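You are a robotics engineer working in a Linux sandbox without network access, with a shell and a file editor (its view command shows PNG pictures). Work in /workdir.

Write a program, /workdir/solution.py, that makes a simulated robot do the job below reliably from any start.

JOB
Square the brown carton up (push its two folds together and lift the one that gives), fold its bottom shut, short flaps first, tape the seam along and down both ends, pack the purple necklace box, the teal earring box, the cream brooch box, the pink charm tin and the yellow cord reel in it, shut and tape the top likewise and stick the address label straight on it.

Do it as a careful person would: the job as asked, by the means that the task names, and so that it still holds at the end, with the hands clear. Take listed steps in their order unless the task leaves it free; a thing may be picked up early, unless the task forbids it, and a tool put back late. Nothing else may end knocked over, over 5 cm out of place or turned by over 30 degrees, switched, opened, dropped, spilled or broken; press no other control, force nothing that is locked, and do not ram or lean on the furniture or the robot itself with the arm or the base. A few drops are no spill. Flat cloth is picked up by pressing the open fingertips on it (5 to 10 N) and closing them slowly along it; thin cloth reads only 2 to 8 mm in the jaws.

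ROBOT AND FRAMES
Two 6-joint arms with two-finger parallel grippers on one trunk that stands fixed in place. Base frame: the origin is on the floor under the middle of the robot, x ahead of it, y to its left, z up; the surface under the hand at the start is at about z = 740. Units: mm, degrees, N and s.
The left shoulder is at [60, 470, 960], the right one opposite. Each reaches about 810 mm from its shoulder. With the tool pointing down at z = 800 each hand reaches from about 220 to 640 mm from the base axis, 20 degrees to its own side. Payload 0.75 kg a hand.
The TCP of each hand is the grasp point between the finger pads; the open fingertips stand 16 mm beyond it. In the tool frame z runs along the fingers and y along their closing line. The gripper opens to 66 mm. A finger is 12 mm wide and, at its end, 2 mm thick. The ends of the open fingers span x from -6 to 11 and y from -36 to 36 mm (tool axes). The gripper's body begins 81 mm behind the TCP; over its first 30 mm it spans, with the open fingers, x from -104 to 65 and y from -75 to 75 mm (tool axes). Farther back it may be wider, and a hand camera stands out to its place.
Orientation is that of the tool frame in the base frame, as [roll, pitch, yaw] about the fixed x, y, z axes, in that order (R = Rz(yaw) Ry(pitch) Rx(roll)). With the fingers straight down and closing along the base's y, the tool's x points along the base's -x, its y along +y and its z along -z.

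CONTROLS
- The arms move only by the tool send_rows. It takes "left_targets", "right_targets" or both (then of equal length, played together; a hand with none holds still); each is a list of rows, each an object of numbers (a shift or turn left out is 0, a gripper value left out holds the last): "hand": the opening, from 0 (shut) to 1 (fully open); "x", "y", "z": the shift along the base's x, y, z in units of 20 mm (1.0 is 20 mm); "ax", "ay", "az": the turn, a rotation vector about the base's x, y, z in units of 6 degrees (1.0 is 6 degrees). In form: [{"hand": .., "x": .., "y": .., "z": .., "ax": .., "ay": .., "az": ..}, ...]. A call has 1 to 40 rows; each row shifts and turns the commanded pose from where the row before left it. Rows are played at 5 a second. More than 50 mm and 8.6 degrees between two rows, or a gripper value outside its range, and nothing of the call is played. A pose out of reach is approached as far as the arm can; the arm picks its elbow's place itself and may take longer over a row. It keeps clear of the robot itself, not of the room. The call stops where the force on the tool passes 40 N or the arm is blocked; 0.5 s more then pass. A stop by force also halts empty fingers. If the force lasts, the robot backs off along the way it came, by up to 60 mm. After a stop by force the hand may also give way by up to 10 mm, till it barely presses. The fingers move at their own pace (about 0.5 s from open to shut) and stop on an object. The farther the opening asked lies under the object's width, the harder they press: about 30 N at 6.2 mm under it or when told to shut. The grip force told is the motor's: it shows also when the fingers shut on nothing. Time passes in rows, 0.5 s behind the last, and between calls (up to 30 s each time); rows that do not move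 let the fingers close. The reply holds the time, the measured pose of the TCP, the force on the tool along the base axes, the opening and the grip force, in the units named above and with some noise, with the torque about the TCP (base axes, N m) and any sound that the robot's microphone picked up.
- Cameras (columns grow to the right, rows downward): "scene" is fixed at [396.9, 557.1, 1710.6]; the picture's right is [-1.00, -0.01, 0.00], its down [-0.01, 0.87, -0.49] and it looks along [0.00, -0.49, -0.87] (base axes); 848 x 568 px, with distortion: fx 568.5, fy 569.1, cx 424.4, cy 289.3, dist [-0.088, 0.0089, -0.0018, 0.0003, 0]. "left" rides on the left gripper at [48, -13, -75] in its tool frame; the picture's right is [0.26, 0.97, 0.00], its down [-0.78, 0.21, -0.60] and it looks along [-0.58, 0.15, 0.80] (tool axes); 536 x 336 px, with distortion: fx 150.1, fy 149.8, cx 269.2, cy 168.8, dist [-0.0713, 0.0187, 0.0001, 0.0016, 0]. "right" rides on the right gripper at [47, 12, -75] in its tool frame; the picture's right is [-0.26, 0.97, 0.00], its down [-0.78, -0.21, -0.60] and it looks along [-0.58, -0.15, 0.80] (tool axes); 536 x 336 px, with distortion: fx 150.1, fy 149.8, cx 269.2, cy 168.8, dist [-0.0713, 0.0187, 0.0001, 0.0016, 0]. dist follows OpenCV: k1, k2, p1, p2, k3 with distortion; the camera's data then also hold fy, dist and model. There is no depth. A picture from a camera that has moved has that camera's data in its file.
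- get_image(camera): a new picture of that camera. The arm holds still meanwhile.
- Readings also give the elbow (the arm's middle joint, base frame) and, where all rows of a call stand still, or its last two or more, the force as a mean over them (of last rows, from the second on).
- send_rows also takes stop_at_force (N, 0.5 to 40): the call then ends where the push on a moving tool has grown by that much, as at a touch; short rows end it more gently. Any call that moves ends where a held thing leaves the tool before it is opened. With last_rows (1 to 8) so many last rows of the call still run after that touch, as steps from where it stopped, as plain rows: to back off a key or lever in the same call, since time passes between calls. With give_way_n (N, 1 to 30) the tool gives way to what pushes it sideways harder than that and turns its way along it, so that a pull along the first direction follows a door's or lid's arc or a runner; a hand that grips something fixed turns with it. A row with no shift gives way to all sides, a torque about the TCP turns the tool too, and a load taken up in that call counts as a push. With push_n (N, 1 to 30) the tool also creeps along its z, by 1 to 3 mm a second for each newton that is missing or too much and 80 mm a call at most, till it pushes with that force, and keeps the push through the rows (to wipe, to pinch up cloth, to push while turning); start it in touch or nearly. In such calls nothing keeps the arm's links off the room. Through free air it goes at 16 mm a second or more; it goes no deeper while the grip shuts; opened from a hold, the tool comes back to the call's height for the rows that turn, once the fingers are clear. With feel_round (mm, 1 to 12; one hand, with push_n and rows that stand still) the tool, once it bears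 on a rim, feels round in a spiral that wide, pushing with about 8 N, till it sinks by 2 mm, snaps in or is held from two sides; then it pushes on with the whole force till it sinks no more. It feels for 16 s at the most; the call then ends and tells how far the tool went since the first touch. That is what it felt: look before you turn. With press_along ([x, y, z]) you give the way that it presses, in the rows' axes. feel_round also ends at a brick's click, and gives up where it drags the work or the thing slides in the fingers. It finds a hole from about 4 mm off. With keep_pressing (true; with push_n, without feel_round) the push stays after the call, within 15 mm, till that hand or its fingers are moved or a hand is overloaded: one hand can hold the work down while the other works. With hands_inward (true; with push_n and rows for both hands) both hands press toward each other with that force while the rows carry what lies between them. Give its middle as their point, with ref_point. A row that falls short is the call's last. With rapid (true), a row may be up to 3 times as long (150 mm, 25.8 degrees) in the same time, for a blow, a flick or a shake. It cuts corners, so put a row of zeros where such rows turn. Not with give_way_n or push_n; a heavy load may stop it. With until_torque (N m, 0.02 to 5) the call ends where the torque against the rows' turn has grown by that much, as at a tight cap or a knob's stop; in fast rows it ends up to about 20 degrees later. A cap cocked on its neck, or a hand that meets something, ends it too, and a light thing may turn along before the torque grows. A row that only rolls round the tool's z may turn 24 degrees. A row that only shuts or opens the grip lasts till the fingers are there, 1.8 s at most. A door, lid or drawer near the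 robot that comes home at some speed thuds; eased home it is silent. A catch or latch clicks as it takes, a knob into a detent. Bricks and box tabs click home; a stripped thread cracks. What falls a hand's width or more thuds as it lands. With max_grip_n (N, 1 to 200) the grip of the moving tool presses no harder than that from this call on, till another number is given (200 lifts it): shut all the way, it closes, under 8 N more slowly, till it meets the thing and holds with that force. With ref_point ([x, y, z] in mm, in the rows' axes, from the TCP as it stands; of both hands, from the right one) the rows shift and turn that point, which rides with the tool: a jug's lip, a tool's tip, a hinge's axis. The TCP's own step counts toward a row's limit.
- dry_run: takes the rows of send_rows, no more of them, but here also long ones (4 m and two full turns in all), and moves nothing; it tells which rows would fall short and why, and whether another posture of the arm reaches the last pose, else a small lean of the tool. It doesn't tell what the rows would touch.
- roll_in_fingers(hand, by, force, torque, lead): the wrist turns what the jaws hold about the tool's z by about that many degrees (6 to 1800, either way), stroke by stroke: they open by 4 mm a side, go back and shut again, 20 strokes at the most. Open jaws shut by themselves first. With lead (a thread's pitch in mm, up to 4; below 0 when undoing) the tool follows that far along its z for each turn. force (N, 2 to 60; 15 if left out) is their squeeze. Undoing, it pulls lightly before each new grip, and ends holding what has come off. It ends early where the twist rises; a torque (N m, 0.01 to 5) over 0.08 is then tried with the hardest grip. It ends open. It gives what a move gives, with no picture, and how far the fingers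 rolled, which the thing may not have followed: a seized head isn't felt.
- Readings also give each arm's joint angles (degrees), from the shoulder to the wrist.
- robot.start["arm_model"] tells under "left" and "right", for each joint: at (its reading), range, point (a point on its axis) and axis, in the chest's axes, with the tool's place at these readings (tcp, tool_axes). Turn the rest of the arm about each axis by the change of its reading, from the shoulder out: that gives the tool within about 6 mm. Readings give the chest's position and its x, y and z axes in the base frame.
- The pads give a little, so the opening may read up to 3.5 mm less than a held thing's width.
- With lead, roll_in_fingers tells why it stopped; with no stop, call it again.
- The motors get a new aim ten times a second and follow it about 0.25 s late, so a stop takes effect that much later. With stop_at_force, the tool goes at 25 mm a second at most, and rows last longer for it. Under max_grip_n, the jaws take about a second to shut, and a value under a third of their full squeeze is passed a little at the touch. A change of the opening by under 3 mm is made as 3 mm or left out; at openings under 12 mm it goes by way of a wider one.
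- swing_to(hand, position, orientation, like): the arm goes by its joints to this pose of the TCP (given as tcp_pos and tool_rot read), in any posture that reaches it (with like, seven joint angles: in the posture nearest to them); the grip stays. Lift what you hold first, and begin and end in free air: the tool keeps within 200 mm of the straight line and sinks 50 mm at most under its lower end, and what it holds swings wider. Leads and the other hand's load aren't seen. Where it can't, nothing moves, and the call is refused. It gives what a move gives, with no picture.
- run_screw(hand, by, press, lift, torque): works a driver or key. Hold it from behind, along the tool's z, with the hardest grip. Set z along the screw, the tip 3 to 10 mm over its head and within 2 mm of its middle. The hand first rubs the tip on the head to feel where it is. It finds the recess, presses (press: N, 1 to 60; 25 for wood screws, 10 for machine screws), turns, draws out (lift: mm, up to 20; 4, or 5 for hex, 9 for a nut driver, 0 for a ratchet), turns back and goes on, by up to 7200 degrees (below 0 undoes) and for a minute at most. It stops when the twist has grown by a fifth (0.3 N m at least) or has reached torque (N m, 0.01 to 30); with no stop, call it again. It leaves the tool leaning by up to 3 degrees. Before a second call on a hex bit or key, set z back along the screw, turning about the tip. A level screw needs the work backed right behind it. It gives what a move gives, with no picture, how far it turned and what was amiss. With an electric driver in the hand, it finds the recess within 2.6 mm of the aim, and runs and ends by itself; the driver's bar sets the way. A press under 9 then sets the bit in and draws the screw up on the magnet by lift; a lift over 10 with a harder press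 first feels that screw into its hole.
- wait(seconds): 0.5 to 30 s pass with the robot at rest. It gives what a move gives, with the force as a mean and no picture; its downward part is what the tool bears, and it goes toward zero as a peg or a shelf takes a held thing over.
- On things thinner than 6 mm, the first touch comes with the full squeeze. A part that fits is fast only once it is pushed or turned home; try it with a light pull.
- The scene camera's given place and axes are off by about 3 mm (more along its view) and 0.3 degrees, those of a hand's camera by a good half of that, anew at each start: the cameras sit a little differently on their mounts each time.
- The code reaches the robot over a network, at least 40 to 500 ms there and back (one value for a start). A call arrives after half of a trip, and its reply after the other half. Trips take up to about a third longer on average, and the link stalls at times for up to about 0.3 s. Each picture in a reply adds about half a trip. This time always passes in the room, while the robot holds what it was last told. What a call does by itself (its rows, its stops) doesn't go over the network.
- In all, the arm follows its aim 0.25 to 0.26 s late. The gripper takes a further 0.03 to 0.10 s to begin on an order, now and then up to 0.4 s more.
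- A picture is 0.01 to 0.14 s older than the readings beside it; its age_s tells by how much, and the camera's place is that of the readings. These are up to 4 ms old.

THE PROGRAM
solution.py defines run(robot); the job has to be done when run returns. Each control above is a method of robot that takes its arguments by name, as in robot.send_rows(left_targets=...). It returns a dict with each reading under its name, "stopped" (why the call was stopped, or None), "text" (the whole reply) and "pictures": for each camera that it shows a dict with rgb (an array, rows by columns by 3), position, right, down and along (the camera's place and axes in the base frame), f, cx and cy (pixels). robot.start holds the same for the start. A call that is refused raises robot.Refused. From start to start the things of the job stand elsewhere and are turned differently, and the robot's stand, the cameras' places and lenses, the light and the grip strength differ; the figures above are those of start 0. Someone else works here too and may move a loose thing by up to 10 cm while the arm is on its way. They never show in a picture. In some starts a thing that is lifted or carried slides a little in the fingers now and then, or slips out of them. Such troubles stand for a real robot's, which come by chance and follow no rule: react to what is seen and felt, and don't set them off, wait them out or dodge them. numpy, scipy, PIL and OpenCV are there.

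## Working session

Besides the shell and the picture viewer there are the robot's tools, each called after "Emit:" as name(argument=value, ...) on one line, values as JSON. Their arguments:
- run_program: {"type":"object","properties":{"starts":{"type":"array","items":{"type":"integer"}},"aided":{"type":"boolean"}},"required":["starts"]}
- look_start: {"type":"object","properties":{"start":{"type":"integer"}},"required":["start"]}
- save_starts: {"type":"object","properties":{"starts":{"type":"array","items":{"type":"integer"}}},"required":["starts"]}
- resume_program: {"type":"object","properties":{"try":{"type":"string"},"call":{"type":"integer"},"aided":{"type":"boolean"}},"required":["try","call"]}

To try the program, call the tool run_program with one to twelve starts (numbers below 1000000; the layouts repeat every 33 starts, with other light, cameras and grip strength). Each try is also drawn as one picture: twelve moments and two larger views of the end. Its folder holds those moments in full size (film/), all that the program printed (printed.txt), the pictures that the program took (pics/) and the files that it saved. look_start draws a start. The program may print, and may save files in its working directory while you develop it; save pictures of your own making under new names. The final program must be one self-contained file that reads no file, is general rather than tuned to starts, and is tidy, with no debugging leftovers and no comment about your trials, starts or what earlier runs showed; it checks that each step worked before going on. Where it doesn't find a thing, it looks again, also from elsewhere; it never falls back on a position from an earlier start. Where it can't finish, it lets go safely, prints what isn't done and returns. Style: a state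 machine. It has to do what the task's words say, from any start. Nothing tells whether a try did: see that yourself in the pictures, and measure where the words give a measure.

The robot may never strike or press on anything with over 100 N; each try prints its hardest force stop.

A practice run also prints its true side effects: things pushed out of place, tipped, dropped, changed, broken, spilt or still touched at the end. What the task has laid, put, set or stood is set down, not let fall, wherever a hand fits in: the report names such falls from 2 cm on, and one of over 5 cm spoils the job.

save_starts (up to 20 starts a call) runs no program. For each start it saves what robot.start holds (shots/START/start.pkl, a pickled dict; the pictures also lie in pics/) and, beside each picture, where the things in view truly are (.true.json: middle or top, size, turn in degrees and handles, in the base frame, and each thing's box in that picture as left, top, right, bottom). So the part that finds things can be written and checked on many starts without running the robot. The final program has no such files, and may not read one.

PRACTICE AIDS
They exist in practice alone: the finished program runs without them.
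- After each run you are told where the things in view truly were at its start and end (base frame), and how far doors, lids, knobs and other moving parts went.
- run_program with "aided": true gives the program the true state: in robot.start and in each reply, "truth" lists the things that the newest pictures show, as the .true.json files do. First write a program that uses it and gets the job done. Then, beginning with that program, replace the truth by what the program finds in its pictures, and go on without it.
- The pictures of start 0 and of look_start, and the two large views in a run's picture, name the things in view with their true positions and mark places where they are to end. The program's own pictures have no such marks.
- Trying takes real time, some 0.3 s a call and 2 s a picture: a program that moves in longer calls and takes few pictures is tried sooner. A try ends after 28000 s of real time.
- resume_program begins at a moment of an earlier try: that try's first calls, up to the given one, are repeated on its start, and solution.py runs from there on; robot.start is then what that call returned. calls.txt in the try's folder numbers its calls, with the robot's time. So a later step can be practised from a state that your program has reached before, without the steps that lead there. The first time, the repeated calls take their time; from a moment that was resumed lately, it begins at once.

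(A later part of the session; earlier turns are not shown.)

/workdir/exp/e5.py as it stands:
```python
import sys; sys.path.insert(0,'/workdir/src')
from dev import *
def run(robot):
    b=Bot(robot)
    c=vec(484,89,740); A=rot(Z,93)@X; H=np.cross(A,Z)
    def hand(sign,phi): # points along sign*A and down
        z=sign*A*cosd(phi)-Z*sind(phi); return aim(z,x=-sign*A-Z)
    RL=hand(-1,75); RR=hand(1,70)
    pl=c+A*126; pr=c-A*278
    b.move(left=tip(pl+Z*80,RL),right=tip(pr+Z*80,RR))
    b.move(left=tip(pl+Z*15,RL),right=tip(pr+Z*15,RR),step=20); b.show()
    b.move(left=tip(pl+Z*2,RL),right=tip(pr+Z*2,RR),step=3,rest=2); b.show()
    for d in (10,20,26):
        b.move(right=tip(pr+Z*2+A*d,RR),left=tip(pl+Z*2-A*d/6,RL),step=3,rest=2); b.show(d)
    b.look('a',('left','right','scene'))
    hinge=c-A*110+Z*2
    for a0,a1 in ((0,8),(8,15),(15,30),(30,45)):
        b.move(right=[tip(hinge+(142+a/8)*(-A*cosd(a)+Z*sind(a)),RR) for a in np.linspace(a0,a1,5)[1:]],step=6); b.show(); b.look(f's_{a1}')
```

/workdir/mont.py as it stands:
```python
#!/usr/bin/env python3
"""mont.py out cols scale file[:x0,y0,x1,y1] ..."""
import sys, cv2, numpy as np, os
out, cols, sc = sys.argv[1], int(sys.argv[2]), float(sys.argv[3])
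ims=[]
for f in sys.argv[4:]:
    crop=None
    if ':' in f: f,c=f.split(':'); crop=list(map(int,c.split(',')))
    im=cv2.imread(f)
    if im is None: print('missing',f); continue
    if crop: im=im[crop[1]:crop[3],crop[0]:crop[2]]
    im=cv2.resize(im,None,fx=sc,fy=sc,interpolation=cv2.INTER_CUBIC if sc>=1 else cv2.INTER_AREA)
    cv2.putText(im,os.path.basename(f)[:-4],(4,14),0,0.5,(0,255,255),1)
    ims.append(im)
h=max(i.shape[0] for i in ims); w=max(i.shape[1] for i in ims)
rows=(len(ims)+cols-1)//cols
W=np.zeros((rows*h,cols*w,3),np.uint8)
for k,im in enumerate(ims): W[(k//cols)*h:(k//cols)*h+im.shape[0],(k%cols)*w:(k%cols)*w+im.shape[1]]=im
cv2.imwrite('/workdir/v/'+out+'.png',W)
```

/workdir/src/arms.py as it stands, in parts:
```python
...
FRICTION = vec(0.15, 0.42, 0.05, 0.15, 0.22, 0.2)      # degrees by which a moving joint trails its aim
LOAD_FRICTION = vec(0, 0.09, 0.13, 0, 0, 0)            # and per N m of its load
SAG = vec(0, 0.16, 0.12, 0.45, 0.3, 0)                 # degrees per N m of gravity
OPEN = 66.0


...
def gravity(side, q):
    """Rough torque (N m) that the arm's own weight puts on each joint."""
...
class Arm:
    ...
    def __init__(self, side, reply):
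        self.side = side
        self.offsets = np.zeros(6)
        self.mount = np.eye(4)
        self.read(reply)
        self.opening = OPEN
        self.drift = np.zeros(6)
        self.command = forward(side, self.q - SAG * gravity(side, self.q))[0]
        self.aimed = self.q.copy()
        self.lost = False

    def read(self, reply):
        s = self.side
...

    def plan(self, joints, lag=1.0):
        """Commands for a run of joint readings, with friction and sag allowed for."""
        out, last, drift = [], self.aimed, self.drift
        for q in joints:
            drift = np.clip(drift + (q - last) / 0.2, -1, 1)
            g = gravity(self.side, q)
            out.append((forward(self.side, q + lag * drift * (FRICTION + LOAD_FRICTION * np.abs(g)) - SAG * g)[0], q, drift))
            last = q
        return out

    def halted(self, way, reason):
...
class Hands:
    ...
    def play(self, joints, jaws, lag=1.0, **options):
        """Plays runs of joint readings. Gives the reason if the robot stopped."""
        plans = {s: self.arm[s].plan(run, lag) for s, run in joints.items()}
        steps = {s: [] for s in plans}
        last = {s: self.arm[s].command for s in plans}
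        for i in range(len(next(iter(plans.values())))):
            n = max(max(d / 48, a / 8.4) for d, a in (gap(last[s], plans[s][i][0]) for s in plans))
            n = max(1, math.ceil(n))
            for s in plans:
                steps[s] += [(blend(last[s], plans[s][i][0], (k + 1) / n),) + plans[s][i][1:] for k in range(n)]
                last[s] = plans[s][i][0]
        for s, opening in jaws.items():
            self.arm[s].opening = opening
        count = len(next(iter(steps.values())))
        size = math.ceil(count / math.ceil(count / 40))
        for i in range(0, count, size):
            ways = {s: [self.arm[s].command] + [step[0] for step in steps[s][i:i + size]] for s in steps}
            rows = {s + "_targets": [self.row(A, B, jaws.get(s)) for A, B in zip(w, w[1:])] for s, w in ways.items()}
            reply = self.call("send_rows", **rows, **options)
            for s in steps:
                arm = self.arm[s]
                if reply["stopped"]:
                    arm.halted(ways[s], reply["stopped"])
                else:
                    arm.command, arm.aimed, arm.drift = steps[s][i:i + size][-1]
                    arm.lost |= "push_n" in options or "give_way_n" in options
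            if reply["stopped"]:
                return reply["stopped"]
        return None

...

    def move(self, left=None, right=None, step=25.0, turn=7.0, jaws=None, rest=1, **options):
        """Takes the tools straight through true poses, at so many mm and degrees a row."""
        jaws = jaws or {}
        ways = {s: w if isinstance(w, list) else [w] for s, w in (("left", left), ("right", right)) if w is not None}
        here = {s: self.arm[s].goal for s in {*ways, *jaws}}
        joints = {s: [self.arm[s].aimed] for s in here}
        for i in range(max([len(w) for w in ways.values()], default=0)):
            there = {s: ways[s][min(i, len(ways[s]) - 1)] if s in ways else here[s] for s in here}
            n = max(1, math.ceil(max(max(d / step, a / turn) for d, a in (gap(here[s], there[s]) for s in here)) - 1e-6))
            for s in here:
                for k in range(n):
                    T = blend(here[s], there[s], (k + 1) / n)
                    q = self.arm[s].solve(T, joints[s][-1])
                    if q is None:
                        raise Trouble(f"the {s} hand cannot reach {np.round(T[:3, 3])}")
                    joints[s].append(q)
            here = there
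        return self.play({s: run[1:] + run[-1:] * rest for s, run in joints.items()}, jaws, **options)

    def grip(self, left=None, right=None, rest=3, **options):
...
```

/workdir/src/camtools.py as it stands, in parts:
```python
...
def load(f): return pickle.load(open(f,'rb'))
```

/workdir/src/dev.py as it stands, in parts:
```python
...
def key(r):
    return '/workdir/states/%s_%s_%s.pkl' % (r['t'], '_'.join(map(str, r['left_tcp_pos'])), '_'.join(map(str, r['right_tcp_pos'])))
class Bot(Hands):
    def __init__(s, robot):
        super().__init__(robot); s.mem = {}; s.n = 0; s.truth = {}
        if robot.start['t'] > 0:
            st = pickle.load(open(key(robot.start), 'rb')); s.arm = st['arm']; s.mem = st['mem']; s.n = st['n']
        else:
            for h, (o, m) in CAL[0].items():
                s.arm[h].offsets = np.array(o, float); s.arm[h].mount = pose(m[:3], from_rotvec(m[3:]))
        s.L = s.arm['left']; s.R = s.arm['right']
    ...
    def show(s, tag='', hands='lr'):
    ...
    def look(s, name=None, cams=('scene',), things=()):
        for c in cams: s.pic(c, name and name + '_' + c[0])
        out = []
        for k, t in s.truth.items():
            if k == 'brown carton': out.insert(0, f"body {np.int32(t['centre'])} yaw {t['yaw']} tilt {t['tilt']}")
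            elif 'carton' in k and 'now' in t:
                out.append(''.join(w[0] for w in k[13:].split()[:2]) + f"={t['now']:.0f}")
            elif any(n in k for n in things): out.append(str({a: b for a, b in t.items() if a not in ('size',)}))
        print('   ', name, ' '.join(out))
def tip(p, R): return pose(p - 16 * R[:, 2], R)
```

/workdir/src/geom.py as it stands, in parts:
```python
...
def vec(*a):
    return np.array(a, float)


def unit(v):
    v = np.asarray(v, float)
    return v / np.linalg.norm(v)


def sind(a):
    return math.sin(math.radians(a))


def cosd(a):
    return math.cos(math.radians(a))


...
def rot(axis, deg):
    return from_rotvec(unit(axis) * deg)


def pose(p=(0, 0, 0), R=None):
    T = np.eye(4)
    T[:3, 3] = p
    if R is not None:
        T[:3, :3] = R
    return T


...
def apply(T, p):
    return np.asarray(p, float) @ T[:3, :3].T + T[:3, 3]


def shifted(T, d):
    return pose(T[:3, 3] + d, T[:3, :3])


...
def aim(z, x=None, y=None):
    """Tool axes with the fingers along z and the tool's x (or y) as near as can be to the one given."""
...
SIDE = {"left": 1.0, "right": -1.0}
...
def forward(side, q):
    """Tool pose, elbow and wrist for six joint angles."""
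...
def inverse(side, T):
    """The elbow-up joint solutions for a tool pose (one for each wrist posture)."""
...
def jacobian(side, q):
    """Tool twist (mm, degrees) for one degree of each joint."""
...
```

Emit:
resume_program(try="runs/012_start0", call=17, aided=true)

```text
start 0: the program crashed; ended at 23 s after 0 calls; force stops 0; side effects: order carton is still touched; order carton right is still touched; picture: runs/013_start0/film.png
truly, at the start (base frame, mm): brown carton middle [484.0, 89.0, 742.0], turned -87.0 degrees; purple necklace box middle [355.0, 327.0, 765.0], turned 92.0 degrees; teal earring box middle [459.0, 288.0, 767.0], turned 92.0 degrees; cream brooch box middle [451.0, 381.0, 766.0], turned 92.0 degrees; pink charm tin middle [558.0, 296.0, 768.0], turned 95.0 degrees; yellow cord reel middle [551.0, 390.0, 769.0], turned 95.0 degrees; address label middle [405.0, -452.0, 815.0], turned -93.0 degrees; brown carton back bottom flap middle [402.0, -65.0, 751.0], turned to 0.0 degrees (shut 90.0, open 0.0); brown carton back wall middle [491.0, -61.0, 751.0], turned to 178.0 degrees (shut 90.0, open 0.0); brown carton front bottom flap middle [396.0, 85.0, 742.0], turned to 0.0 degrees (shut 90.0, open 0.0); brown carton left bottom flap middle [398.0, 120.0, 748.0], turned to 0.0 degrees (shut 90.0, open 0.0); brown carton back top flap middle [580.0, -57.0, 751.0], turned to 0.0 degrees (shut 90.0, open 0.0); brown carton left wall middle [483.0, 124.0, 748.0], turned to 2.0 degrees (shut 90.0, open 0.0); red tape gun middle [450.0, -293.0, 769.0], turned -3.0 degrees; grey project board middle [460.0, 336.0, 745.0], turned 95.0 degrees; brown carton front top flap middle [573.0, 92.0, 742.0], turned to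 0.0 degrees (shut 90.0, open 0.0)
truly, at the end (base frame, mm): purple necklace box middle [355.0, 327.0, 765.0], turned 92.0 degrees; brown carton inside top [440.0, 102.0, 822.0], turned -87.0 degrees; teal earring box middle [459.0, 288.0, 767.0], turned 92.0 degrees; cream brooch box middle [451.0, 381.0, 766.0], turned 92.0 degrees; pink charm tin middle [558.0, 296.0, 768.0], turned 95.0 degrees; yellow cord reel middle [551.0, 390.0, 769.0], turned 95.0 degrees; address label middle [405.0, -452.0, 815.0], turned -93.0 degrees; brown carton left wall middle [483.0, 137.0, 751.0], turned to 2.0 degrees (shut 90.0, open 0.0); brown carton right wall middle [494.0, -83.0, 755.0], turned to 2.0 degrees (shut 90.0, open 0.0); brown carton left top flap middle [568.0, 142.0, 751.0], turned to 0.0 degrees (shut 90.0, open 0.0); brown carton right top flap middle [579.0, -78.0, 755.0], turned to -0.0 degrees (shut 90.0, open 0.0); brown carton back wall middle [492.0, -47.0, 760.0], turned to 178.0 degrees (shut 90.0, open 0.0); brown carton left bottom flap middle [398.0, 133.0, 751.0], turned to 0.0 degrees (shut 90.0, open 0.0); grey project board middle [460.0, 336.0, 745.0], turned 95.0 degrees; brown carton right bottom flap middle [409.0, -87.0, 755.0], turned to -0.0 degrees (shut 90.0, open 0.0); red tape gun middle [450.0, -293.0, 769.0], turned -3.0 degrees
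truly, parts that move: brown carton back bottom flap turns from 90 (shut) to 0 (open) degrees: 0 at the start, 0 to 0 on the way, 0 at the end; brown carton back wall turns from 90 (shut) to 0 (open) degrees: 178 at the start, 178 to 178 on the way, 178 at the end; brown carton front bottom flap turns from 90 (shut) to 0 (open) degrees: 0 at the start, 0 to 0 on the way, 0 at the end; brown carton left bottom flap turns from 90 (shut) to 0 (open) degrees: 0 at the start, 0 to 0 on the way, 0 at the end; brown carton back top flap turns from 90 (shut) to 0 (open) degrees: 0 at the start, 0 to 0 on the way, 0 at the end; brown carton left wall turns from 90 (shut) to 0 (open) degrees: 2 at the start, 2 to 2 on the way, 2 at the end; brown carton front top flap turns from 90 (shut) to 0 (open) degrees: 0 at the start, 0 to 0 on the way, 0 at the end; brown carton left top flap turns from 90 (shut) to 0 (open) degrees: 0 at the start, 0 to 0 on the way, 0 at the end
Traceback (most recent call last):
  File "solution.py", line 4, in run
    b=Bot(robot)
  File "/workdir/src/dev.py", line 13, in __init__
    st = pickle.load(open(key(robot.start), 'rb')); s.arm = st['arm']; s.mem = st['mem']; s.n = st['n']
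                     ~~~~^^^^^^^^^^^^^^^^^^^^^^^^
FileNotFoundError: [Errno 2] No such file or directory: '/workdir/states/22.9_480.0_216.8_756.1_498.0_-163.9_767.4.pkl'
```

```bash
cd /workdir && cut -c1-150 runs/012_start0/calls.txt | head -30; ls states | wc -l; ls states | grep -E '^2[0-9]\.' | head -20
```

```text
1 3.8 s send_rows
2 5.7 s send_rows
3 7.8 s send_rows
4 10.4 s send_rows
5 10.7 s get_image
6 12.5 s send_rows
7 12.8 s get_image
8 14.7 s send_rows
9 15.0 s get_image
10 16.8 s send_rows
11 17.1 s get_image
12 18.9 s send_rows
13 19.2 s get_image
14 19.7 s get_image
15 20.3 s get_image
16 20.9 s get_image
17 22.9 s send_rows
18 23.2 s get_image
19 25.2 s send_rows
20 25.5 s get_image
21 28.3 s send_rows
22 28.6 s get_image
23 31.4 s send_rows
24 31.8 s get_image
217
20.0_483.8_214.2_757.1_500.2_-154.5_764.3.pkl
20.6_476.5_222.5_758.0_493.8_-134.0_833.2.pkl
20.9_306.5_316.7_1037.2_497.8_-202.8_1026.1.pkl
21.2_301.9_128.6_766.2_305.5_-131.8_792.6.pkl
21.5_305.8_318.3_1038.2_497.9_-203.4_1025.3.pkl
22.2_306.6_316.9_1037.1_498.0_-202.7_1026.3.pkl
22.2_478.0_222.0_756.5_492.5_-149.9_824.3.pkl
22.9_305.9_318.3_1038.3_498.6_-203.1_1025.6.pkl
22.9_480.1_216.6_756.2_498.1_-164.0_767.6.pkl
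23.0_306.1_318.5_1036.3_498.0_-203.7_1025.8.pkl
23.9_301.7_128.7_756.9_305.5_-131.8_792.6.pkl
24.1_483.8_214.2_757.1_499.3_-151.4_798.9.pkl
24.4_253.0_450.0_1052.1_362.6_-447.8_882.1.pkl
24.4_306.2_318.4_1036.6_498.7_-203.5_1026.8.pkl
25.1_301.7_128.7_756.9_306.4_-130.7_773.4.pkl
25.2_480.2_216.9_756.3_497.7_-162.7_784.2.pkl
25.3_293.2_298.2_1069.0_468.1_-193.0_1015.0.pkl
25.3_478.0_222.0_756.5_491.5_-128.0_853.8.pkl
26.1_292.0_297.3_1070.7_468.7_-193.0_1016.2.pkl
26.6_303.6_127.5_804.5_306.4_-130.7_773.3.pkl
```

```bash
cd /workdir && python3 - <<'EOF'
s=open('src/dev.py').read()
s=s.replace("class Bot(Hands):","""def nearest(r):
    want = np.array([r['t'], *r['left_tcp_pos'], *r['right_tcp_pos']]); c = []
    for f in os.listdir('/workdir/states'):
        d = np.abs(np.array(f[:-4].split('_'), float) - want)
        if d[0] < 0.35 and d[1:].max() < 1.2: c.append((round(d[0], 1) + (d[1:].max() > 0.55), -os.path.getmtime('/workdir/states/' + f), f))
    return '/workdir/states/' + min(c)[2]
class Bot(Hands):""")
s=s.replace("open(key(robot.start), 'rb')","open(nearest(robot.start), 'rb')")
open('src/dev.py','w').write(s)
EOF
```

```text
(no output)
```

Emit:
resume_program(try="runs/012_start0", call=17, aided=true)

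```text
start 0: the program ran to its end; ended at 41 s after 19 calls; force stops 1, the hardest at 40 N; side effects: order carton is still touched; order carton right is still touched; picture: runs/014_start0/film.png
truly, at the start (base frame, mm): brown carton middle [484.0, 89.0, 742.0], turned -87.0 degrees; purple necklace box middle [355.0, 327.0, 765.0], turned 92.0 degrees; teal earring box middle [459.0, 288.0, 767.0], turned 92.0 degrees; cream brooch box middle [451.0, 381.0, 766.0], turned 92.0 degrees; pink charm tin middle [558.0, 296.0, 768.0], turned 95.0 degrees; yellow cord reel middle [551.0, 390.0, 769.0], turned 95.0 degrees; address label middle [405.0, -452.0, 815.0], turned -93.0 degrees; brown carton back bottom flap middle [402.0, -65.0, 751.0], turned to 0.0 degrees (shut 90.0, open 0.0); brown carton back wall middle [491.0, -61.0, 751.0], turned to 178.0 degrees (shut 90.0, open 0.0); brown carton front bottom flap middle [396.0, 85.0, 742.0], turned to 0.0 degrees (shut 90.0, open 0.0); brown carton left bottom flap middle [398.0, 120.0, 748.0], turned to 0.0 degrees (shut 90.0, open 0.0); brown carton back top flap middle [580.0, -57.0, 751.0], turned to 0.0 degrees (shut 90.0, open 0.0); brown carton left wall middle [483.0, 124.0, 748.0], turned to 2.0 degrees (shut 90.0, open 0.0); red tape gun middle [450.0, -293.0, 769.0], turned -3.0 degrees; grey project board middle [460.0, 336.0, 745.0], turned 95.0 degrees; brown carton front top flap middle [573.0, 92.0, 742.0], turned to 0.0 degrees (shut 90.0, open 0.0)
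truly, at the end (base frame, mm): brown carton middle [496.0, 102.0, 743.0], turned -87.0 degrees; purple necklace box middle [355.0, 327.0, 765.0], turned 92.0 degrees; brown carton inside top [451.0, 101.0, 820.0], turned -87.0 degrees; teal earring box middle [459.0, 288.0, 767.0], turned 92.0 degrees; cream brooch box middle [451.0, 381.0, 766.0], turned 92.0 degrees; pink charm tin middle [558.0, 296.0, 768.0], turned 95.0 degrees; yellow cord reel middle [551.0, 390.0, 769.0], turned 95.0 degrees; address label middle [405.0, -452.0, 815.0], turned -93.0 degrees; brown carton left wall middle [494.0, 138.0, 750.0], turned to 3.1 degrees (shut 90.0, open 0.0); brown carton right wall middle [505.0, -83.0, 749.0], turned to 3.1 degrees (shut 90.0, open 0.0); brown carton left top flap middle [579.0, 142.0, 750.0], turned to 0.0 degrees (shut 90.0, open 0.0); brown carton right top flap middle [590.0, -78.0, 749.0], turned to -0.0 degrees (shut 90.0, open 0.0); brown carton back wall middle [503.0, -47.0, 756.0], turned to 176.9 degrees (shut 90.0, open 0.0); brown carton left bottom flap middle [409.0, 133.0, 750.0], turned to -0.0 degrees (shut 90.0, open 0.0); brown carton right bottom flap middle [420.0, -87.0, 749.0], turned to -0.0 degrees (shut 90.0, open 0.0); grey project board middle [460.0, 336.0, 745.0], turned 95.0 degrees
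truly, parts that move: brown carton back bottom flap turns from 90 (shut) to 0 (open) degrees: 0 at the start, 0 to 0 on the way, 0 at the end; brown carton back wall turns from 90 (shut) to 0 (open) degrees: 178 at the start, 176.9 to 178 on the way, 176.9 at the end; brown carton front bottom flap turns from 90 (shut) to 0 (open) degrees: 0 at the start, 0 to 0 on the way, 0 at the end; brown carton left bottom flap turns from 90 (shut) to 0 (open) degrees: 0 at the start, 0 to 0 on the way, -0 at the end; brown carton back top flap turns from 90 (shut) to 0 (open) degrees: 0 at the start, 0 to 0 on the way, 0 at the end; brown carton left wall turns from 90 (shut) to 0 (open) degrees: 2 at the start, 2 to 3.1 on the way, 3.1 at the end; brown carton front top flap turns from 90 (shut) to 0 (open) degrees: 0 at the start, 0 to 0 on the way, 0 at the end; brown carton right wall turns from 90 (shut) to 0 (open) degrees: 2 at the start, 2 to 3.1 on the way, 3.1 at the end
[18] 0 | L p=483,213,758 e=5,9,-0 r=1,-0,0 F=-14,16,9 j=66 | R p=503,-168,770 e=7,-15,-6 r=-1,-1,-0 F=-10,-15,2 j=66
    a0 body [485 102 746] yaw -87.0 tilt 2 lw=2 rw=2 lt=0 rt=-0 bw=178 lb=0 rb=-0
[20] 1 | L p=485,213,758 e=7,12,-0 r=1,-0,0 F=-15,17,10 j=66 | R p=504,-168,768 e=7,-19,-8 r=-1,-0,-0 F=-14,-21,4 j=66
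    a1 body [486 102 745] yaw -87.0 tilt 2 lw=2 rw=2 lt=0 rt=-0 bw=178 rb=-0 lb=0
[22] 2 | L p=486,213,758 e=8,15,-0 r=1,-0,0 F=-15,20,11 j=66 | R p=507,-168,767 e=10,-23,-9 r=-2,-1,-0 F=-16,-24,4 j=66
    a2 body [488 102 745] yaw -87.0 tilt 2 lw=2 rw=2 lt=0 rt=-0 bw=178 lb=0 rb=-0
[24] 3 | L p=487,213,758 e=9,18,-0 r=1,-1,0 F=-14,22,12 j=66 | R p=509,-167,767 e=13,-27,-9 r=-2,-1,-0 F=-16,-26,4 j=66
    a3 body [491 102 745] yaw -87.0 tilt 2 lw=2 rw=2 lt=0 rt=-0 bw=178 lb=0 rb=-0
[26] 4 | L p=489,214,758 e=10,21,-0 r=2,-1,0 F=-15,25,12 j=66 | R p=510,-167,766 e=14,-30,-10 r=-2,-1,-0 F=-15,-29,4 j=66
    a4 body [492 102 745] yaw -87.0 tilt 1 lw=2 rw=2 lt=0 rt=-0 bw=178 lb=0 rb=-0
[28] 5 | L p=490,214,758 e=11,24,-0 r=2,-1,0 F=-15,27,12 j=66 | R p=511,-167,766 e=16,-34,-11 r=-3,-1,-0 F=-16,-32,4 j=66
    a5 body [494 103 745] yaw -87.0 tilt 1 lw=2 rw=2 lt=0 rt=-0 bw=178 lb=0 rb=-0
[30] 6 | L p=492,213,758 e=13,27,-0 r=2,-1,0 F=-15,29,14 j=66 | R p=513,-167,765 e=17,-38,-12 r=-3,-1,-0 F=-17,-35,4 j=66
    a6 body [495 103 745] yaw -87.0 tilt 1 lw=2 rw=2 lt=0 rt=-0 bw=178 lb=-0 rb=-0
STOP stopped in row 4 (left hand): the force on the tool passed its limit at 40 N (the readings
[32] 7 | L p=492,214,758 e=-0,0,0 r=-0,0,0 F=-18,32,15 j=66 | R p=514,-167,764 e=-0,0,1 r=0,-0,-0 F=-17,-35,5 j=66
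    a7 body [496 102 743] yaw -87.0 tilt 1 lw=3 rw=3 lt=0 rt=-0 bw=177 lb=-0 rb=-0
    a body [496 102 743] yaw -87.0 tilt 1 lw=3 rw=3 lt=0 rt=-0 bw=177 lb=-0 rb=-0
```

```bash
cd /workdir
cat > exp/b1.py <<'EOF'
import sys; sys.path.insert(0,'/workdir/src')
from dev import *
np.set_printoptions(precision=3)
rows=[]
for f in os.listdir('states'):
    try: st=pickle.load(open('states/'+f,'rb'))
    except Exception as e: continue
    if os.path.getmtime('states/'+f) < os.path.getmtime('exp/e5.py'): continue
    for s,a in st['arm'].items():
        if getattr(a,'lost',False): continue
        sol=inverse(s,a.command)
        if not sol: continue
        qc=min(sol,key=lambda q:np.abs(q-a.q).sum())
        J=jacobian(s,a.q)
        tau=np.degrees(J[:3].T@a.force)/1000+J[3:].T@a.torque
        rows.append((qc-a.q,tau,gravity(s,a.q)))
D,T,G=map(np.array,zip(*rows)); print(len(D))
for j in range(6):
    A=np.c_[T[:,j],G[:,j],np.ones(len(D))]
    c,*_=np.linalg.lstsq(A,D[:,j],rcond=None); print(j,c,'res',np.std(D[:,j]-A@c).round(3),'range',np.ptp(T[:,j]).round(1),np.ptp(G[:,j]).round(1))
EOF
python3 exp/b1.py
```

```text
58
0 [-0.355  0.     0.03 ] res 0.201 range 11.8 0.0
1 [-0.32  -0.245  1.485] res 0.605 range 8.6 1.2
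2 [-0.058 -1.182  3.319] res 0.166 range 12.3 0.8
3 [-0.648  1.042  0.643] res 0.216 range 4.2 0.1
4 [-0.09   1.615  0.394] res 0.354 range 8.4 0.1
5 [  -3.162 -128.356   -0.311] res 0.411 range 0.8 0.0
```

```bash
cd /workdir && python3 - <<'EOF'
s=open('src/arms.py').read()
s=s.replace("""OPEN = 66.0
""","""GIVE = vec(0.355, 0.16, 0.12, 0.55, 0.3, 3.0)           # degrees per N m that the tool puts on its work
OPEN = 66.0
""")
s=s.replace("""        self.drift = np.zeros(6)
        self.command = forward""","""        self.drift = np.zeros(6)
        self.push = np.zeros(3)
        self.command = forward""")
s=s.replace('''    def plan(self, joints, lag=1.0):
        """Commands for a run of joint readings, with friction and sag allowed for."""
        out, last, drift = [], self.aimed, self.drift
        for q in joints:
            drift = np.clip(drift + (q - last) / 0.2, -1, 1)
            g = gravity(self.side, q)
            out.append((forward(self.side, q + lag * drift * (FRICTION + LOAD_FRICTION * np.abs(g)) - SAG * g)[0], q, drift))
            last = q
        return out
''','''    def plan(self, run, lag=1.0):
        """Commands for a run of joint readings and pushes, with friction and sag allowed for."""
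        out, last, drift = [], self.aimed, self.drift
        for q, push in run:
            drift = np.clip(drift + (q - last) / 0.2, -1, 1)
            g = gravity(self.side, q)
            lead = lag * drift * (FRICTION + LOAD_FRICTION * np.abs(g)) - SAG * g
            lead += GIVE * np.degrees(push @ jacobian(self.side, q)[:3]) / 1000
            out.append((forward(self.side, q + lead)[0], q, drift, push))
            last = q
        return out
''')
s=s.replace("arm.command, arm.aimed, arm.drift = steps","arm.command, arm.aimed, arm.drift, arm.push = steps")
s=s.replace("""        self.aimed = self.q.copy()
        self.lost = True
""","""        self.aimed = self.q.copy()
        self.push = np.zeros(3)
        self.lost = True
""")
s=s.replace("jaws=None, rest=1, **options):\n        \"\"\"Takes","jaws=None, rest=1, push=None, least=1, **options):\n        \"\"\"Takes")
s=s.replace("for s in {*ways, *jaws}}","for s in SIDE if s in {*ways, *jaws, *(push or ())}}")
s=s.replace("n = max(1, math.ceil(max(max(d / step","n = max(least, math.ceil(max(max(d / step")
s=s.replace("""        return self.play({s: run[1:] + run[-1:] * rest for s, run in joints.items()}, jaws, **options)
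""","""        runs = {}
        for s, run in joints.items():
            before = self.arm[s].push
            after = np.asarray((push or {}).get(s, before), float)
            run = run[1:] or run * least
            run = [(q, before + (after - before) * (k + 1) / len(run)) for k, q in enumerate(run)]
            runs[s] = run + run[-1:] * rest
        return self.play(runs, jaws, **options)
""")
open('src/arms.py','w').write(s)
EOF
cat > solution.py <<'EOF'
import sys; sys.path.insert(0,'/workdir/src')
from dev import *
def run(robot):
    b=Bot(robot)
    c=vec(484,89,740); A=rot(Z,93)@X; H=np.cross(A,Z)
    def hand(sign,phi): # points along sign*A and down
        z=sign*A*cosd(phi)-Z*sind(phi); return aim(z,x=-sign*A-Z)
    RL=hand(-1,75); RR=hand(1,70)
    pl=c+A*124; pr=c-A*278
    b.move(left=tip(pl+Z*80,RL),right=tip(pr+Z*80,RR))
    b.move(left=tip(pl+Z*15,RL),right=tip(pr+Z*15,RR),step=20)
    b.move(left=tip(pl+Z*3,RL),right=tip(pr+Z*3,RR),step=4)
    b.move(left=tip(pl+Z*3-A*6,RL),right=tip(pr+Z*3+A*14,RR),step=4); b.show()
    b.move(push=dict(left=-A*10,right=A*10),least=5); b.show(); 
    pl=apply(b.L.at,[0,0,16]); pr=apply(b.R.at,[0,0,16]); D=(pl-pr)@A; print(D)
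    pl=apply(b.L.goal,[0,0,16]); pr=apply(b.R.goal,[0,0,16]); D=(pl-pr)@A
    for k,(h,F) in enumerate(((10,14),(20,18),(30,22),(40,25),(50,28),(60,31))):
        d=-H*5*(k+1)
        u=unit(-A*np.sqrt(D*D-h*h)+Z*h)
        r=b.move(left=tip(pl+d,RL),right=tip(pl+d+u*D,RR),push=dict(left=u*F,right=-u*F),least=4); b.show((h,F)); b.look('a%d'%k)
        print('   D',np.linalg.norm(apply(b.L.at,[0,0,16])-apply(b.R.at,[0,0,16])).round(1))
        if r or b.truth['brown carton left wall']['now']>5: break
    b.look('a',('left','right','scene'))
EOF
```

```text
(no output)
```

Emit:
run_program(starts=[0], aided=true)

```text
start 0: the program ran to its end; ended at 27 s after 20 calls; force stops 0; side effects: order carton is still touched; order carton right is still touched; order carton left is still touched; picture: runs/015_start0/film.png
truly, at the start (base frame, mm): brown carton middle [484.0, 89.0, 742.0], turned -87.0 degrees; purple necklace box middle [355.0, 327.0, 765.0], turned 92.0 degrees; teal earring box middle [459.0, 288.0, 767.0], turned 92.0 degrees; cream brooch box middle [451.0, 381.0, 766.0], turned 92.0 degrees; pink charm tin middle [558.0, 296.0, 768.0], turned 95.0 degrees; yellow cord reel middle [551.0, 390.0, 769.0], turned 95.0 degrees; address label middle [405.0, -452.0, 815.0], turned -93.0 degrees; brown carton back bottom flap middle [402.0, -65.0, 751.0], turned to 0.0 degrees (shut 90.0, open 0.0); brown carton back wall middle [491.0, -61.0, 751.0], turned to 178.0 degrees (shut 90.0, open 0.0); brown carton front bottom flap middle [396.0, 85.0, 742.0], turned to 0.0 degrees (shut 90.0, open 0.0); brown carton left bottom flap middle [398.0, 120.0, 748.0], turned to 0.0 degrees (shut 90.0, open 0.0); brown carton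 back top flap middle [580.0, -57.0, 751.0], turned to 0.0 degrees (shut 90.0, open 0.0); brown carton left wall middle [483.0, 124.0, 748.0], turned to 2.0 degrees (shut 90.0, open 0.0); red tape gun middle [450.0, -293.0, 769.0], turned -3.0 degrees; grey project board middle [460.0, 336.0, 745.0], turned 95.0 degrees; brown carton front top flap middle [573.0, 92.0, 742.0], turned to 0.0 degrees (shut 90.0, open 0.0)
truly, at the end (base frame, mm): brown carton middle [454.0, 92.0, 759.0], turned -88.0 degrees; purple necklace box middle [355.0, 327.0, 765.0], turned 92.0 degrees; brown carton inside top [409.0, 103.0, 835.0], turned -88.0 degrees; teal earring box middle [459.0, 288.0, 767.0], turned 92.0 degrees; cream brooch box middle [451.0, 381.0, 766.0], turned 92.0 degrees; pink charm tin middle [558.0, 296.0, 768.0], turned 95.0 degrees; yellow cord reel middle [551.0, 390.0, 769.0], turned 95.0 degrees; address label middle [405.0, -452.0, 815.0], turned -93.0 degrees; brown carton left wall middle [453.0, 128.0, 760.0], turned to 2.0 degrees (shut 90.0, open 0.0); brown carton right wall middle [461.0, -90.0, 792.0], turned to 2.0 degrees (shut 90.0, open 0.0); brown carton left bottom flap middle [368.0, 125.0, 760.0], turned to 0.0 degrees (shut 90.0, open 0.0); brown carton left top flap middle [538.0, 131.0, 760.0], turned to 0.0 degrees (shut 90.0, open 0.0); brown carton back wall middle [459.0, -54.0, 792.0], turned to 178.0 degrees (shut 90.0, open 0.0); brown carton right bottom flap middle [376.0, -93.0, 791.0], turned to -0.0 degrees (shut 90.0, open 0.0); brown carton right top flap middle [545.0, -87.0, 792.0], turned to -0.0 degrees (shut 90.0, open 0.0); grey project board middle [460.0, 336.0, 745.0], turned 95.0 degrees
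truly, parts that move: brown carton back bottom flap turns from 90 (shut) to 0 (open) degrees: 0 at the start, 0 to 0 on the way, 0 at the end; brown carton back wall turns from 90 (shut) to 0 (open) degrees: 178 at the start, 178 to 178 on the way, 178 at the end; brown carton front bottom flap turns from 90 (shut) to 0 (open) degrees: 0 at the start, 0 to 0 on the way, 0 at the end; brown carton left bottom flap turns from 90 (shut) to 0 (open) degrees: 0 at the start, 0 to 0 on the way, 0 at the end; brown carton back top flap turns from 90 (shut) to 0 (open) degrees: 0 at the start, 0 to 0 on the way, 0 at the end; brown carton left wall turns from 90 (shut) to 0 (open) degrees: 2 at the start, 2 to 2 on the way, 2 at the end; brown carton front top flap turns from 90 (shut) to 0 (open) degrees: 0 at the start, 0 to 0 on the way, 0 at the end; brown carton left top flap turns from 90 (shut) to 0 (open) degrees: 0 at the start, 0 to 0 on the way, 0 at the end
[4]  | L p=480,214,758 e=3,3,-0 r=0,-0,1 F=-13,10,6 j=66 | R p=501,-186,757 e=3,-6,-1 r=-0,-1,-0 F=-15,-14,10 j=66
[5]  | L p=475,202,759 e=-2,-9,0 r=-0,-0,-0 F=-11,9,5 j=66 | R p=498,-179,757 e=0,1,-1 r=-0,-0,-0 F=-7,-13,6 j=66
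372.3579004137155
[6] (10, 14) | L p=469,205,759 e=-3,-6,0 r=-0,-0,-1 F=16,0,-8 j=66 | R p=489,-176,763 e=-5,4,-5 r=-0,0,-0 F=18,0,-8 j=66
    a0 lw=2 lb=0 bw=178 lt=0 fb=0 bb=0 bt=0
   D 372.1
[8] (20, 18) | L p=466,204,759 e=-2,-6,0 r=0,-1,-1 F=16,6,-6 j=66 | R p=484,-176,774 e=-4,4,-4 r=-0,-0,-1 F=18,-4,-9 j=66
    a1 lw=2 lb=0 bw=178 lt=0 fb=0 bb=0 bt=0
   D 371.6
[10] (30, 22) | L p=462,204,759 e=-1,-6,0 r=0,-1,-1 F=16,7,-6 j=66 | R p=481,-176,784 e=-2,4,-4 r=-0,0,-0 F=18,-6,-8 j=66
    a2 lw=2 lb=0 bw=178 lt=0 fb=0 bb=0 bt=0
   D 371.6
[12] (40, 25) | L p=457,204,759 e=-1,-6,0 r=0,-1,-1 F=16,11,-7 j=66 | R p=475,-175,793 e=-3,5,-5 r=-0,0,-1 F=18,-11,-9 j=66
    a3 lw=2 lb=0 bw=178 lt=0 fb=0 ft=0 bb=0
   D 371.5
[14] (50, 28) | L p=452,204,759 e=-1,-6,0 r=0,-1,-1 F=17,14,-8 j=66 | R p=470,-173,805 e=-3,5,-3 r=-0,0,-1 F=19,-13,-5 j=66
    a4 lw=2 lb=0 bw=178 lt=0 fb=0 ft=0 bb=0
   D 371.1
[16] (60, 31) | L p=447,202,759 e=-1,-7,0 r=0,-1,-1 F=18,14,-8 j=66 | R p=466,-174,814 e=-2,3,-4 r=-0,-0,-1 F=18,-15,-4 j=66
    a5 lw=2 lb=0 lt=0 bw=178 fb=0 ft=0 bb=0
   D 371.2
    a body [454  92 759] yaw -88.0 tilt 9 lw=2 rw=2 lb=0 lt=0 bw=178 rb=-0 rt=-0
```

```bash
cd /workdir && cat > solution.py <<'EOF'
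import sys; sys.path.insert(0,'/workdir/src')
from dev import *
def run(robot):
    b=Bot(robot)
    A=rot(Z,93)@X; H=np.cross(A,Z)
    pl=apply(b.L.goal,[0,0,16]); pr=apply(b.R.goal,[0,0,16]); u=unit(pr-pl)
    for k,F in enumerate((34,37,40,43,46,49)):
        r=b.move(left=shifted(b.L.goal,-H*2),right=shifted(b.R.goal,-H*2),push=dict(left=u*F,right=-u*F),least=3); b.show(F); b.look('a%d'%k)
        print('   D',np.linalg.norm(apply(b.L.at,[0,0,16])-apply(b.R.at,[0,0,16])).round(1))
        if r or b.truth['brown carton left wall']['now']>5: break
    b.look('a',('left','right','scene'))
EOF
```

```text
(no output)
```

Emit:
resume_program(try="runs/015_start0", call=16, aided=true)

```text
start 0: the program ran to its end; ended at 39 s after 15 calls; force stops 0; side effects: order carton is still touched; order carton right is still touched; order carton left is still touched; picture: runs/016_start0/film.png
truly, at the start (base frame, mm): brown carton middle [484.0, 89.0, 742.0], turned -87.0 degrees; purple necklace box middle [355.0, 327.0, 765.0], turned 92.0 degrees; teal earring box middle [459.0, 288.0, 767.0], turned 92.0 degrees; cream brooch box middle [451.0, 381.0, 766.0], turned 92.0 degrees; pink charm tin middle [558.0, 296.0, 768.0], turned 95.0 degrees; yellow cord reel middle [551.0, 390.0, 769.0], turned 95.0 degrees; address label middle [405.0, -452.0, 815.0], turned -93.0 degrees; brown carton back bottom flap middle [402.0, -65.0, 751.0], turned to 0.0 degrees (shut 90.0, open 0.0); brown carton back wall middle [491.0, -61.0, 751.0], turned to 178.0 degrees (shut 90.0, open 0.0); brown carton front bottom flap middle [396.0, 85.0, 742.0], turned to 0.0 degrees (shut 90.0, open 0.0); brown carton left bottom flap middle [398.0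, 120.0, 748.0], turned to 0.0 degrees (shut 90.0, open 0.0); brown carton back top flap middle [580.0, -57.0, 751.0], turned to 0.0 degrees (shut 90.0, open 0.0); brown carton left wall middle [483.0, 124.0, 748.0], turned to 2.0 degrees (shut 90.0, open 0.0); red tape gun middle [450.0, -293.0, 769.0], turned -3.0 degrees; grey project board middle [460.0, 336.0, 745.0], turned 95.0 degrees; brown carton front top flap middle [573.0, 92.0, 742.0], turned to 0.0 degrees (shut 90.0, open 0.0)
truly, at the end (base frame, mm): brown carton middle [445.0, 90.0, 760.0], turned -88.0 degrees; purple necklace box middle [355.0, 327.0, 765.0], turned 92.0 degrees; brown carton inside top [399.0, 100.0, 835.0], turned -88.0 degrees; teal earring box middle [459.0, 288.0, 767.0], turned 92.0 degrees; cream brooch box middle [451.0, 381.0, 766.0], turned 92.0 degrees; pink charm tin middle [558.0, 296.0, 768.0], turned 95.0 degrees; yellow cord reel middle [551.0, 390.0, 769.0], turned 95.0 degrees; address label middle [405.0, -452.0, 815.0], turned -93.0 degrees; brown carton left wall middle [443.0, 125.0, 761.0], turned to 2.0 degrees (shut 90.0, open 0.0); brown carton right wall middle [452.0, -93.0, 792.0], turned to 2.0 degrees (shut 90.0, open 0.0); brown carton left bottom flap middle [358.0, 122.0, 760.0], turned to 0.0 degrees (shut 90.0, open 0.0); brown carton left top flap middle [528.0, 129.0, 762.0], turned to 0.0 degrees (shut 90.0, open 0.0); brown carton back wall middle [450.0, -57.0, 793.0], turned to 178.0 degrees (shut 90.0, open 0.0); brown carton right bottom flap middle [367.0, -96.0, 792.0], turned to -0.0 degrees (shut 90.0, open 0.0); brown carton right top flap middle [537.0, -89.0, 793.0], turned to -0.0 degrees (shut 90.0, open 0.0); red tape gun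 middle [450.0, -293.0, 769.0], turned -3.0 degrees
truly, parts that move: brown carton back bottom flap turns from 90 (shut) to 0 (open) degrees: 0 at the start, 0 to 0 on the way, 0 at the end; brown carton back wall turns from 90 (shut) to 0 (open) degrees: 178 at the start, 178 to 178 on the way, 178 at the end; brown carton front bottom flap turns from 90 (shut) to 0 (open) degrees: 0 at the start, 0 to 0.1 on the way, 0.1 at the end; brown carton left bottom flap turns from 90 (shut) to 0 (open) degrees: 0 at the start, 0 to 0 on the way, 0 at the end; brown carton back top flap turns from 90 (shut) to 0 (open) degrees: 0 at the start, 0 to 0 on the way, 0 at the end; brown carton left wall turns from 90 (shut) to 0 (open) degrees: 2 at the start, 2 to 2 on the way, 2 at the end; brown carton front top flap turns from 90 (shut) to 0 (open) degrees: 0 at the start, 0 to 0 on the way, 0 at the end; brown carton left top flap turns from 90 (shut) to 0 (open) degrees: 0 at the start, 0 to 0 on the way, 0 at the end
[17] 34 | L p=444,201,759 e=-2,-8,0 r=0,-0,-0 F=19,15,-9 j=66 | R p=464,-175,814 e=-2,2,-4 r=-0,0,-1 F=20,-17,-3 j=66
    a0 lw=2 lb=0 lt=0 bw=178 fb=0 ft=0 bb=0
   D 371.3
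[19] 37 | L p=443,200,759 e=-1,-9,0 r=0,-0,-0 F=19,16,-10 j=66 | R p=462,-176,812 e=-2,1,-6 r=-0,0,-1 F=23,-20,-3 j=66
    a1 lw=2 lb=0 lt=0 bw=178 fb=0 ft=0 bb=0
   D 371.4
[21] 40 | L p=440,200,759 e=-2,-10,0 r=-0,-1,-0 F=12,21,-13 j=66 | R p=462,-176,814 e=-0,1,-4 r=-0,-0,-0 F=23,-22,-2 j=66
    a2 lw=2 lb=0 lt=0 bw=178 fb=0 ft=0 bb=0
   D 371.2
[23] 43 | L p=439,200,759 e=-1,-9,1 r=-0,-1,-0 F=21,19,-12 j=66 | R p=460,-176,813 e=0,1,-5 r=0,-0,-0 F=23,-24,-3 j=66
    a3 lw=2 lb=0 lt=0 bw=178 fb=0 ft=0 bb=0
   D 371.2
[25] 46 | L p=438,200,759 e=0,-9,0 r=-0,-1,-0 F=21,21,-14 j=66 | R p=459,-177,813 e=1,1,-5 r=0,-0,-0 F=23,-27,-4 j=66
    a4 lw=2 lb=0 lt=0 bw=178 fb=0 ft=0 bb=0
   D 371.3
[27] 49 | L p=437,200,759 e=1,-9,1 r=-0,-1,-0 F=23,24,-14 j=66 | R p=457,-177,815 e=1,1,-3 r=1,-0,-1 F=26,-28,-1 j=66
    a5 lw=2 lb=0 lt=0 bw=178 fb=0 ft=0 bb=0
   D 371.6
    a body [445  90 760] yaw -88.0 tilt 9 lw=2 rw=2 lb=0 lt=0 bw=178 rb=-0 rt=-0
```

```bash
cd /workdir && sed -i "s/f\"={t\['now'\]:.0f}\"/f\"={t['now']:g}\"/" src/dev.py && python3 - <<'EOF'
s=open('/workdir/src/dev.py').read()
s=s.replace("elif 'carton' in k and 'now' in t:","elif 'carton' in k and 'now' in t and (abs(t['now'])>0.5 and 'back wall' not in k):")
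s+="""def place(local, p, R): return pose(np.asarray(p, float) - R @ np.asarray(local, float), R)
"""
open('/workdir/src/dev.py','w').write(s)
EOF
cat > solution.py <<'EOF'
import sys; sys.path.insert(0,'/workdir/src')
from dev import *
def run(robot):
    b=Bot(robot)
    c=vec(484,89,740); A=rot(Z,93)@X; H=np.cross(A,Z)
    RL=aim(-Z*cosd(15)-A*sind(15),y=A); RR=aim(-Z*cosd(15)+A*sind(15),y=A)
    fl=vec(2.5,33,16); fr=vec(2.5,-33,16)
    L=lambda p: place(fl,p,RL); R=lambda p: place(fr,p,RR)
    pl=c+A*122; pr=c-A*272
    b.move(left=L(pl+Z*80),right=R(pr+Z*80))
    b.move(left=L(pl+Z*15),right=R(pr+Z*15),step=20)
    b.move(left=L(pl+Z*3),right=R(pr+Z*10),step=4,rest=2); 
    print(apply(b.L.at,fl),apply(b.R.at,fr))
    pl=pl+Z*3-A*12; pr=pr+Z*10+A*12
    b.move(left=L(pl),right=R(pr),step=4); b.show()
    print(apply(b.L.at,fl),apply(b.R.at,fr))
    b.move(push=dict(left=-A*12,right=A*12),least=4); b.show(); b.look('c',('left','right','scene'))
    print(apply(b.L.at,fl),apply(b.R.at,fr))
    D=np.linalg.norm(pr-pl)
    for k,(h,F) in enumerate(((14,16),(20,20),(26,24),(32,28),(38,32),(44,36))):
        d=-H*4*(k+1)
        u=unit(-A*np.sqrt(D*D-h*h)+Z*h)
        r=b.move(left=L(pl+d),right=R(pl+d+u*D),push=dict(left=u*F,right=-u*F),least=4); b.show((h,F)); b.look('a%d'%k)
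        if r or b.truth['brown carton left wall']['now']>5: break
    b.look('a',('left','right','scene'))
EOF
```

```text
(no output)
```

Emit:
run_program(starts=[0], aided=true)

```text
start 0: the program ran to its end; ended at 27 s after 23 calls; force stops 0; side effects: order carton is still touched; order carton right is still touched; picture: runs/017_start0/film.png
truly, at the start (base frame, mm): brown carton middle [484.0, 89.0, 742.0], turned -87.0 degrees; purple necklace box middle [355.0, 327.0, 765.0], turned 92.0 degrees; teal earring box middle [459.0, 288.0, 767.0], turned 92.0 degrees; cream brooch box middle [451.0, 381.0, 766.0], turned 92.0 degrees; pink charm tin middle [558.0, 296.0, 768.0], turned 95.0 degrees; yellow cord reel middle [551.0, 390.0, 769.0], turned 95.0 degrees; address label middle [405.0, -452.0, 815.0], turned -93.0 degrees; brown carton back bottom flap middle [402.0, -65.0, 751.0], turned to 0.0 degrees (shut 90.0, open 0.0); brown carton back wall middle [491.0, -61.0, 751.0], turned to 178.0 degrees (shut 90.0, open 0.0); brown carton front bottom flap middle [396.0, 85.0, 742.0], turned to 0.0 degrees (shut 90.0, open 0.0); brown carton left bottom flap middle [398.0, 120.0, 748.0], turned to 0.0 degrees (shut 90.0, open 0.0); brown carton back top flap middle [580.0, -57.0, 751.0], turned to 0.0 degrees (shut 90.0, open 0.0); brown carton left wall middle [483.0, 124.0, 748.0], turned to 2.0 degrees (shut 90.0, open 0.0); red tape gun middle [450.0, -293.0, 769.0], turned -3.0 degrees; grey project board middle [460.0, 336.0, 745.0], turned 95.0 degrees; brown carton front top flap middle [573.0, 92.0, 742.0], turned to 0.0 degrees (shut 90.0, open 0.0)
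truly, at the end (base frame, mm): brown carton middle [459.0, 84.0, 752.0], turned -88.0 degrees; purple necklace box middle [355.0, 327.0, 765.0], turned 92.0 degrees; brown carton inside top [414.0, 90.0, 829.0], turned -88.0 degrees; teal earring box middle [459.0, 288.0, 767.0], turned 92.0 degrees; cream brooch box middle [451.0, 381.0, 766.0], turned 92.0 degrees; pink charm tin middle [558.0, 296.0, 768.0], turned 95.0 degrees; yellow cord reel middle [551.0, 390.0, 769.0], turned 95.0 degrees; address label middle [405.0, -452.0, 815.0], turned -93.0 degrees; brown carton left wall middle [457.0, 120.0, 755.0], turned to 2.0 degrees (shut 90.0, open 0.0); brown carton back wall middle [465.0, -64.0, 775.0], turned to 178.0 degrees (shut 90.0, open 0.0); brown carton left bottom flap middle [372.0, 116.0, 755.0], turned to 0.0 degrees (shut 90.0, open 0.0); brown carton left top flap middle [542.0, 124.0, 755.0], turned to 0.0 degrees (shut 90.0, open 0.0); brown carton front bottom flap middle [370.0, 80.0, 752.0], turned to 0.0 degrees (shut 90.0, open 0.0); brown carton back top flap middle [554.0, -60.0, 776.0], turned to 0.0 degrees (shut 90.0, open 0.0); brown carton front top flap middle [547.0, 88.0, 752.0], turned to 0.0 degrees (shut 90.0, open 0.0); brown carton back bottom flap middle [376.0, -68.0, 775.0], turned to 0.0 degrees (shut 90.0, open 0.0)
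truly, parts that move: brown carton back bottom flap turns from 90 (shut) to 0 (open) degrees: 0 at the start, 0 to 0 on the way, 0 at the end; brown carton back wall turns from 90 (shut) to 0 (open) degrees: 178 at the start, 178 to 178 on the way, 178 at the end; brown carton front bottom flap turns from 90 (shut) to 0 (open) degrees: 0 at the start, 0 to 0 on the way, 0 at the end; brown carton left bottom flap turns from 90 (shut) to 0 (open) degrees: 0 at the start, 0 to 0 on the way, 0 at the end; brown carton back top flap turns from 90 (shut) to 0 (open) degrees: 0 at the start, 0 to 0 on the way, 0 at the end; brown carton left wall turns from 90 (shut) to 0 (open) degrees: 2 at the start, 2 to 2 on the way, 2 at the end; brown carton front top flap turns from 90 (shut) to 0 (open) degrees: 0 at the start, 0 to 0 on the way, 0 at the end; brown carton left top flap turns from 90 (shut) to 0 (open) degrees: 0 at the start, 0 to 0 on the way, 0 at the end
[476.4 211.9 741.1] [ 496.2 -185.4  744.9]
[4]  | L p=483,171,765 e=1,0,-2 r=0,0,-0 F=-14,9,5 j=66 | R p=499,-143,771 e=1,-0,-3 r=-0,0,0 F=-16,-11,3 j=66
[478.9 199.1 741. ] [ 498.2 -171.   746.7]
[5]  | L p=481,168,765 e=-1,-3,-2 r=0,0,-1 F=-8,14,4 j=66 | R p=499,-140,771 e=-0,3,-3 r=-0,0,0 F=3,-8,4 j=66
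    c body [484  90 742] yaw -87.0 tilt 0 lw=2
[477.1 196.  741.1] [ 497.7 -167.6  747.1]
[9] (14, 16) | L p=476,168,765 e=-2,-3,-2 r=0,-0,-1 F=18,2,-8 j=66 | R p=489,-140,774 e=-6,3,-7 r=-1,1,1 F=20,2,-8 j=66
    a0 body [479  90 743] yaw -88.0 tilt 1 lw=2
[11] (20, 20) | L p=473,167,765 e=-1,-3,-2 r=0,-0,-1 F=18,6,-7 j=66 | R p=484,-140,780 e=-7,3,-7 r=-1,1,0 F=18,-6,-8 j=66
    a1 body [475  89 745] yaw -89.0 tilt 2 lw=2
[13] (26, 24) | L p=469,168,765 e=-1,-3,-2 r=0,0,-1 F=17,9,-8 j=66 | R p=481,-140,786 e=-5,3,-7 r=-1,1,1 F=20,-7,-7 j=66
    a2 body [471  89 747] yaw -88.0 tilt 2 lw=2
[15] (32, 28) | L p=465,167,765 e=-1,-3,-2 r=0,-0,-1 F=18,12,-8 j=66 | R p=478,-140,791 e=-5,2,-8 r=-1,1,1 F=21,-11,-7 j=66
    a3 body [467  89 748] yaw -88.0 tilt 3 lw=2
[17] (38, 32) | L p=460,166,765 e=-2,-4,-2 r=0,-0,-1 F=20,14,-8 j=66 | R p=476,-141,799 e=-3,1,-6 r=-1,0,0 F=22,-14,-7 j=66
    a4 body [463  87 751] yaw -88.0 tilt 5 lw=2
[19] (44, 36) | L p=455,162,765 e=-4,-8,-2 r=0,-0,-1 F=20,14,-9 j=66 | R p=472,-143,804 e=-3,-2,-7 r=-1,0,0 F=26,-15,-4 j=66
    a5 body [459  84 752] yaw -88.0 tilt 5 lw=2
    a body [459  84 752] yaw -88.0 tilt 5 lw=2
```

```bash
cd /workdir && python3 mont.py m 2 1.6 runs/017_start0/a_l.png runs/017_start0/a_r.png runs/017_start0/a_s.png:200,130,736,466 runs/014_start0/a_l.png
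```

```text
(no output)
```

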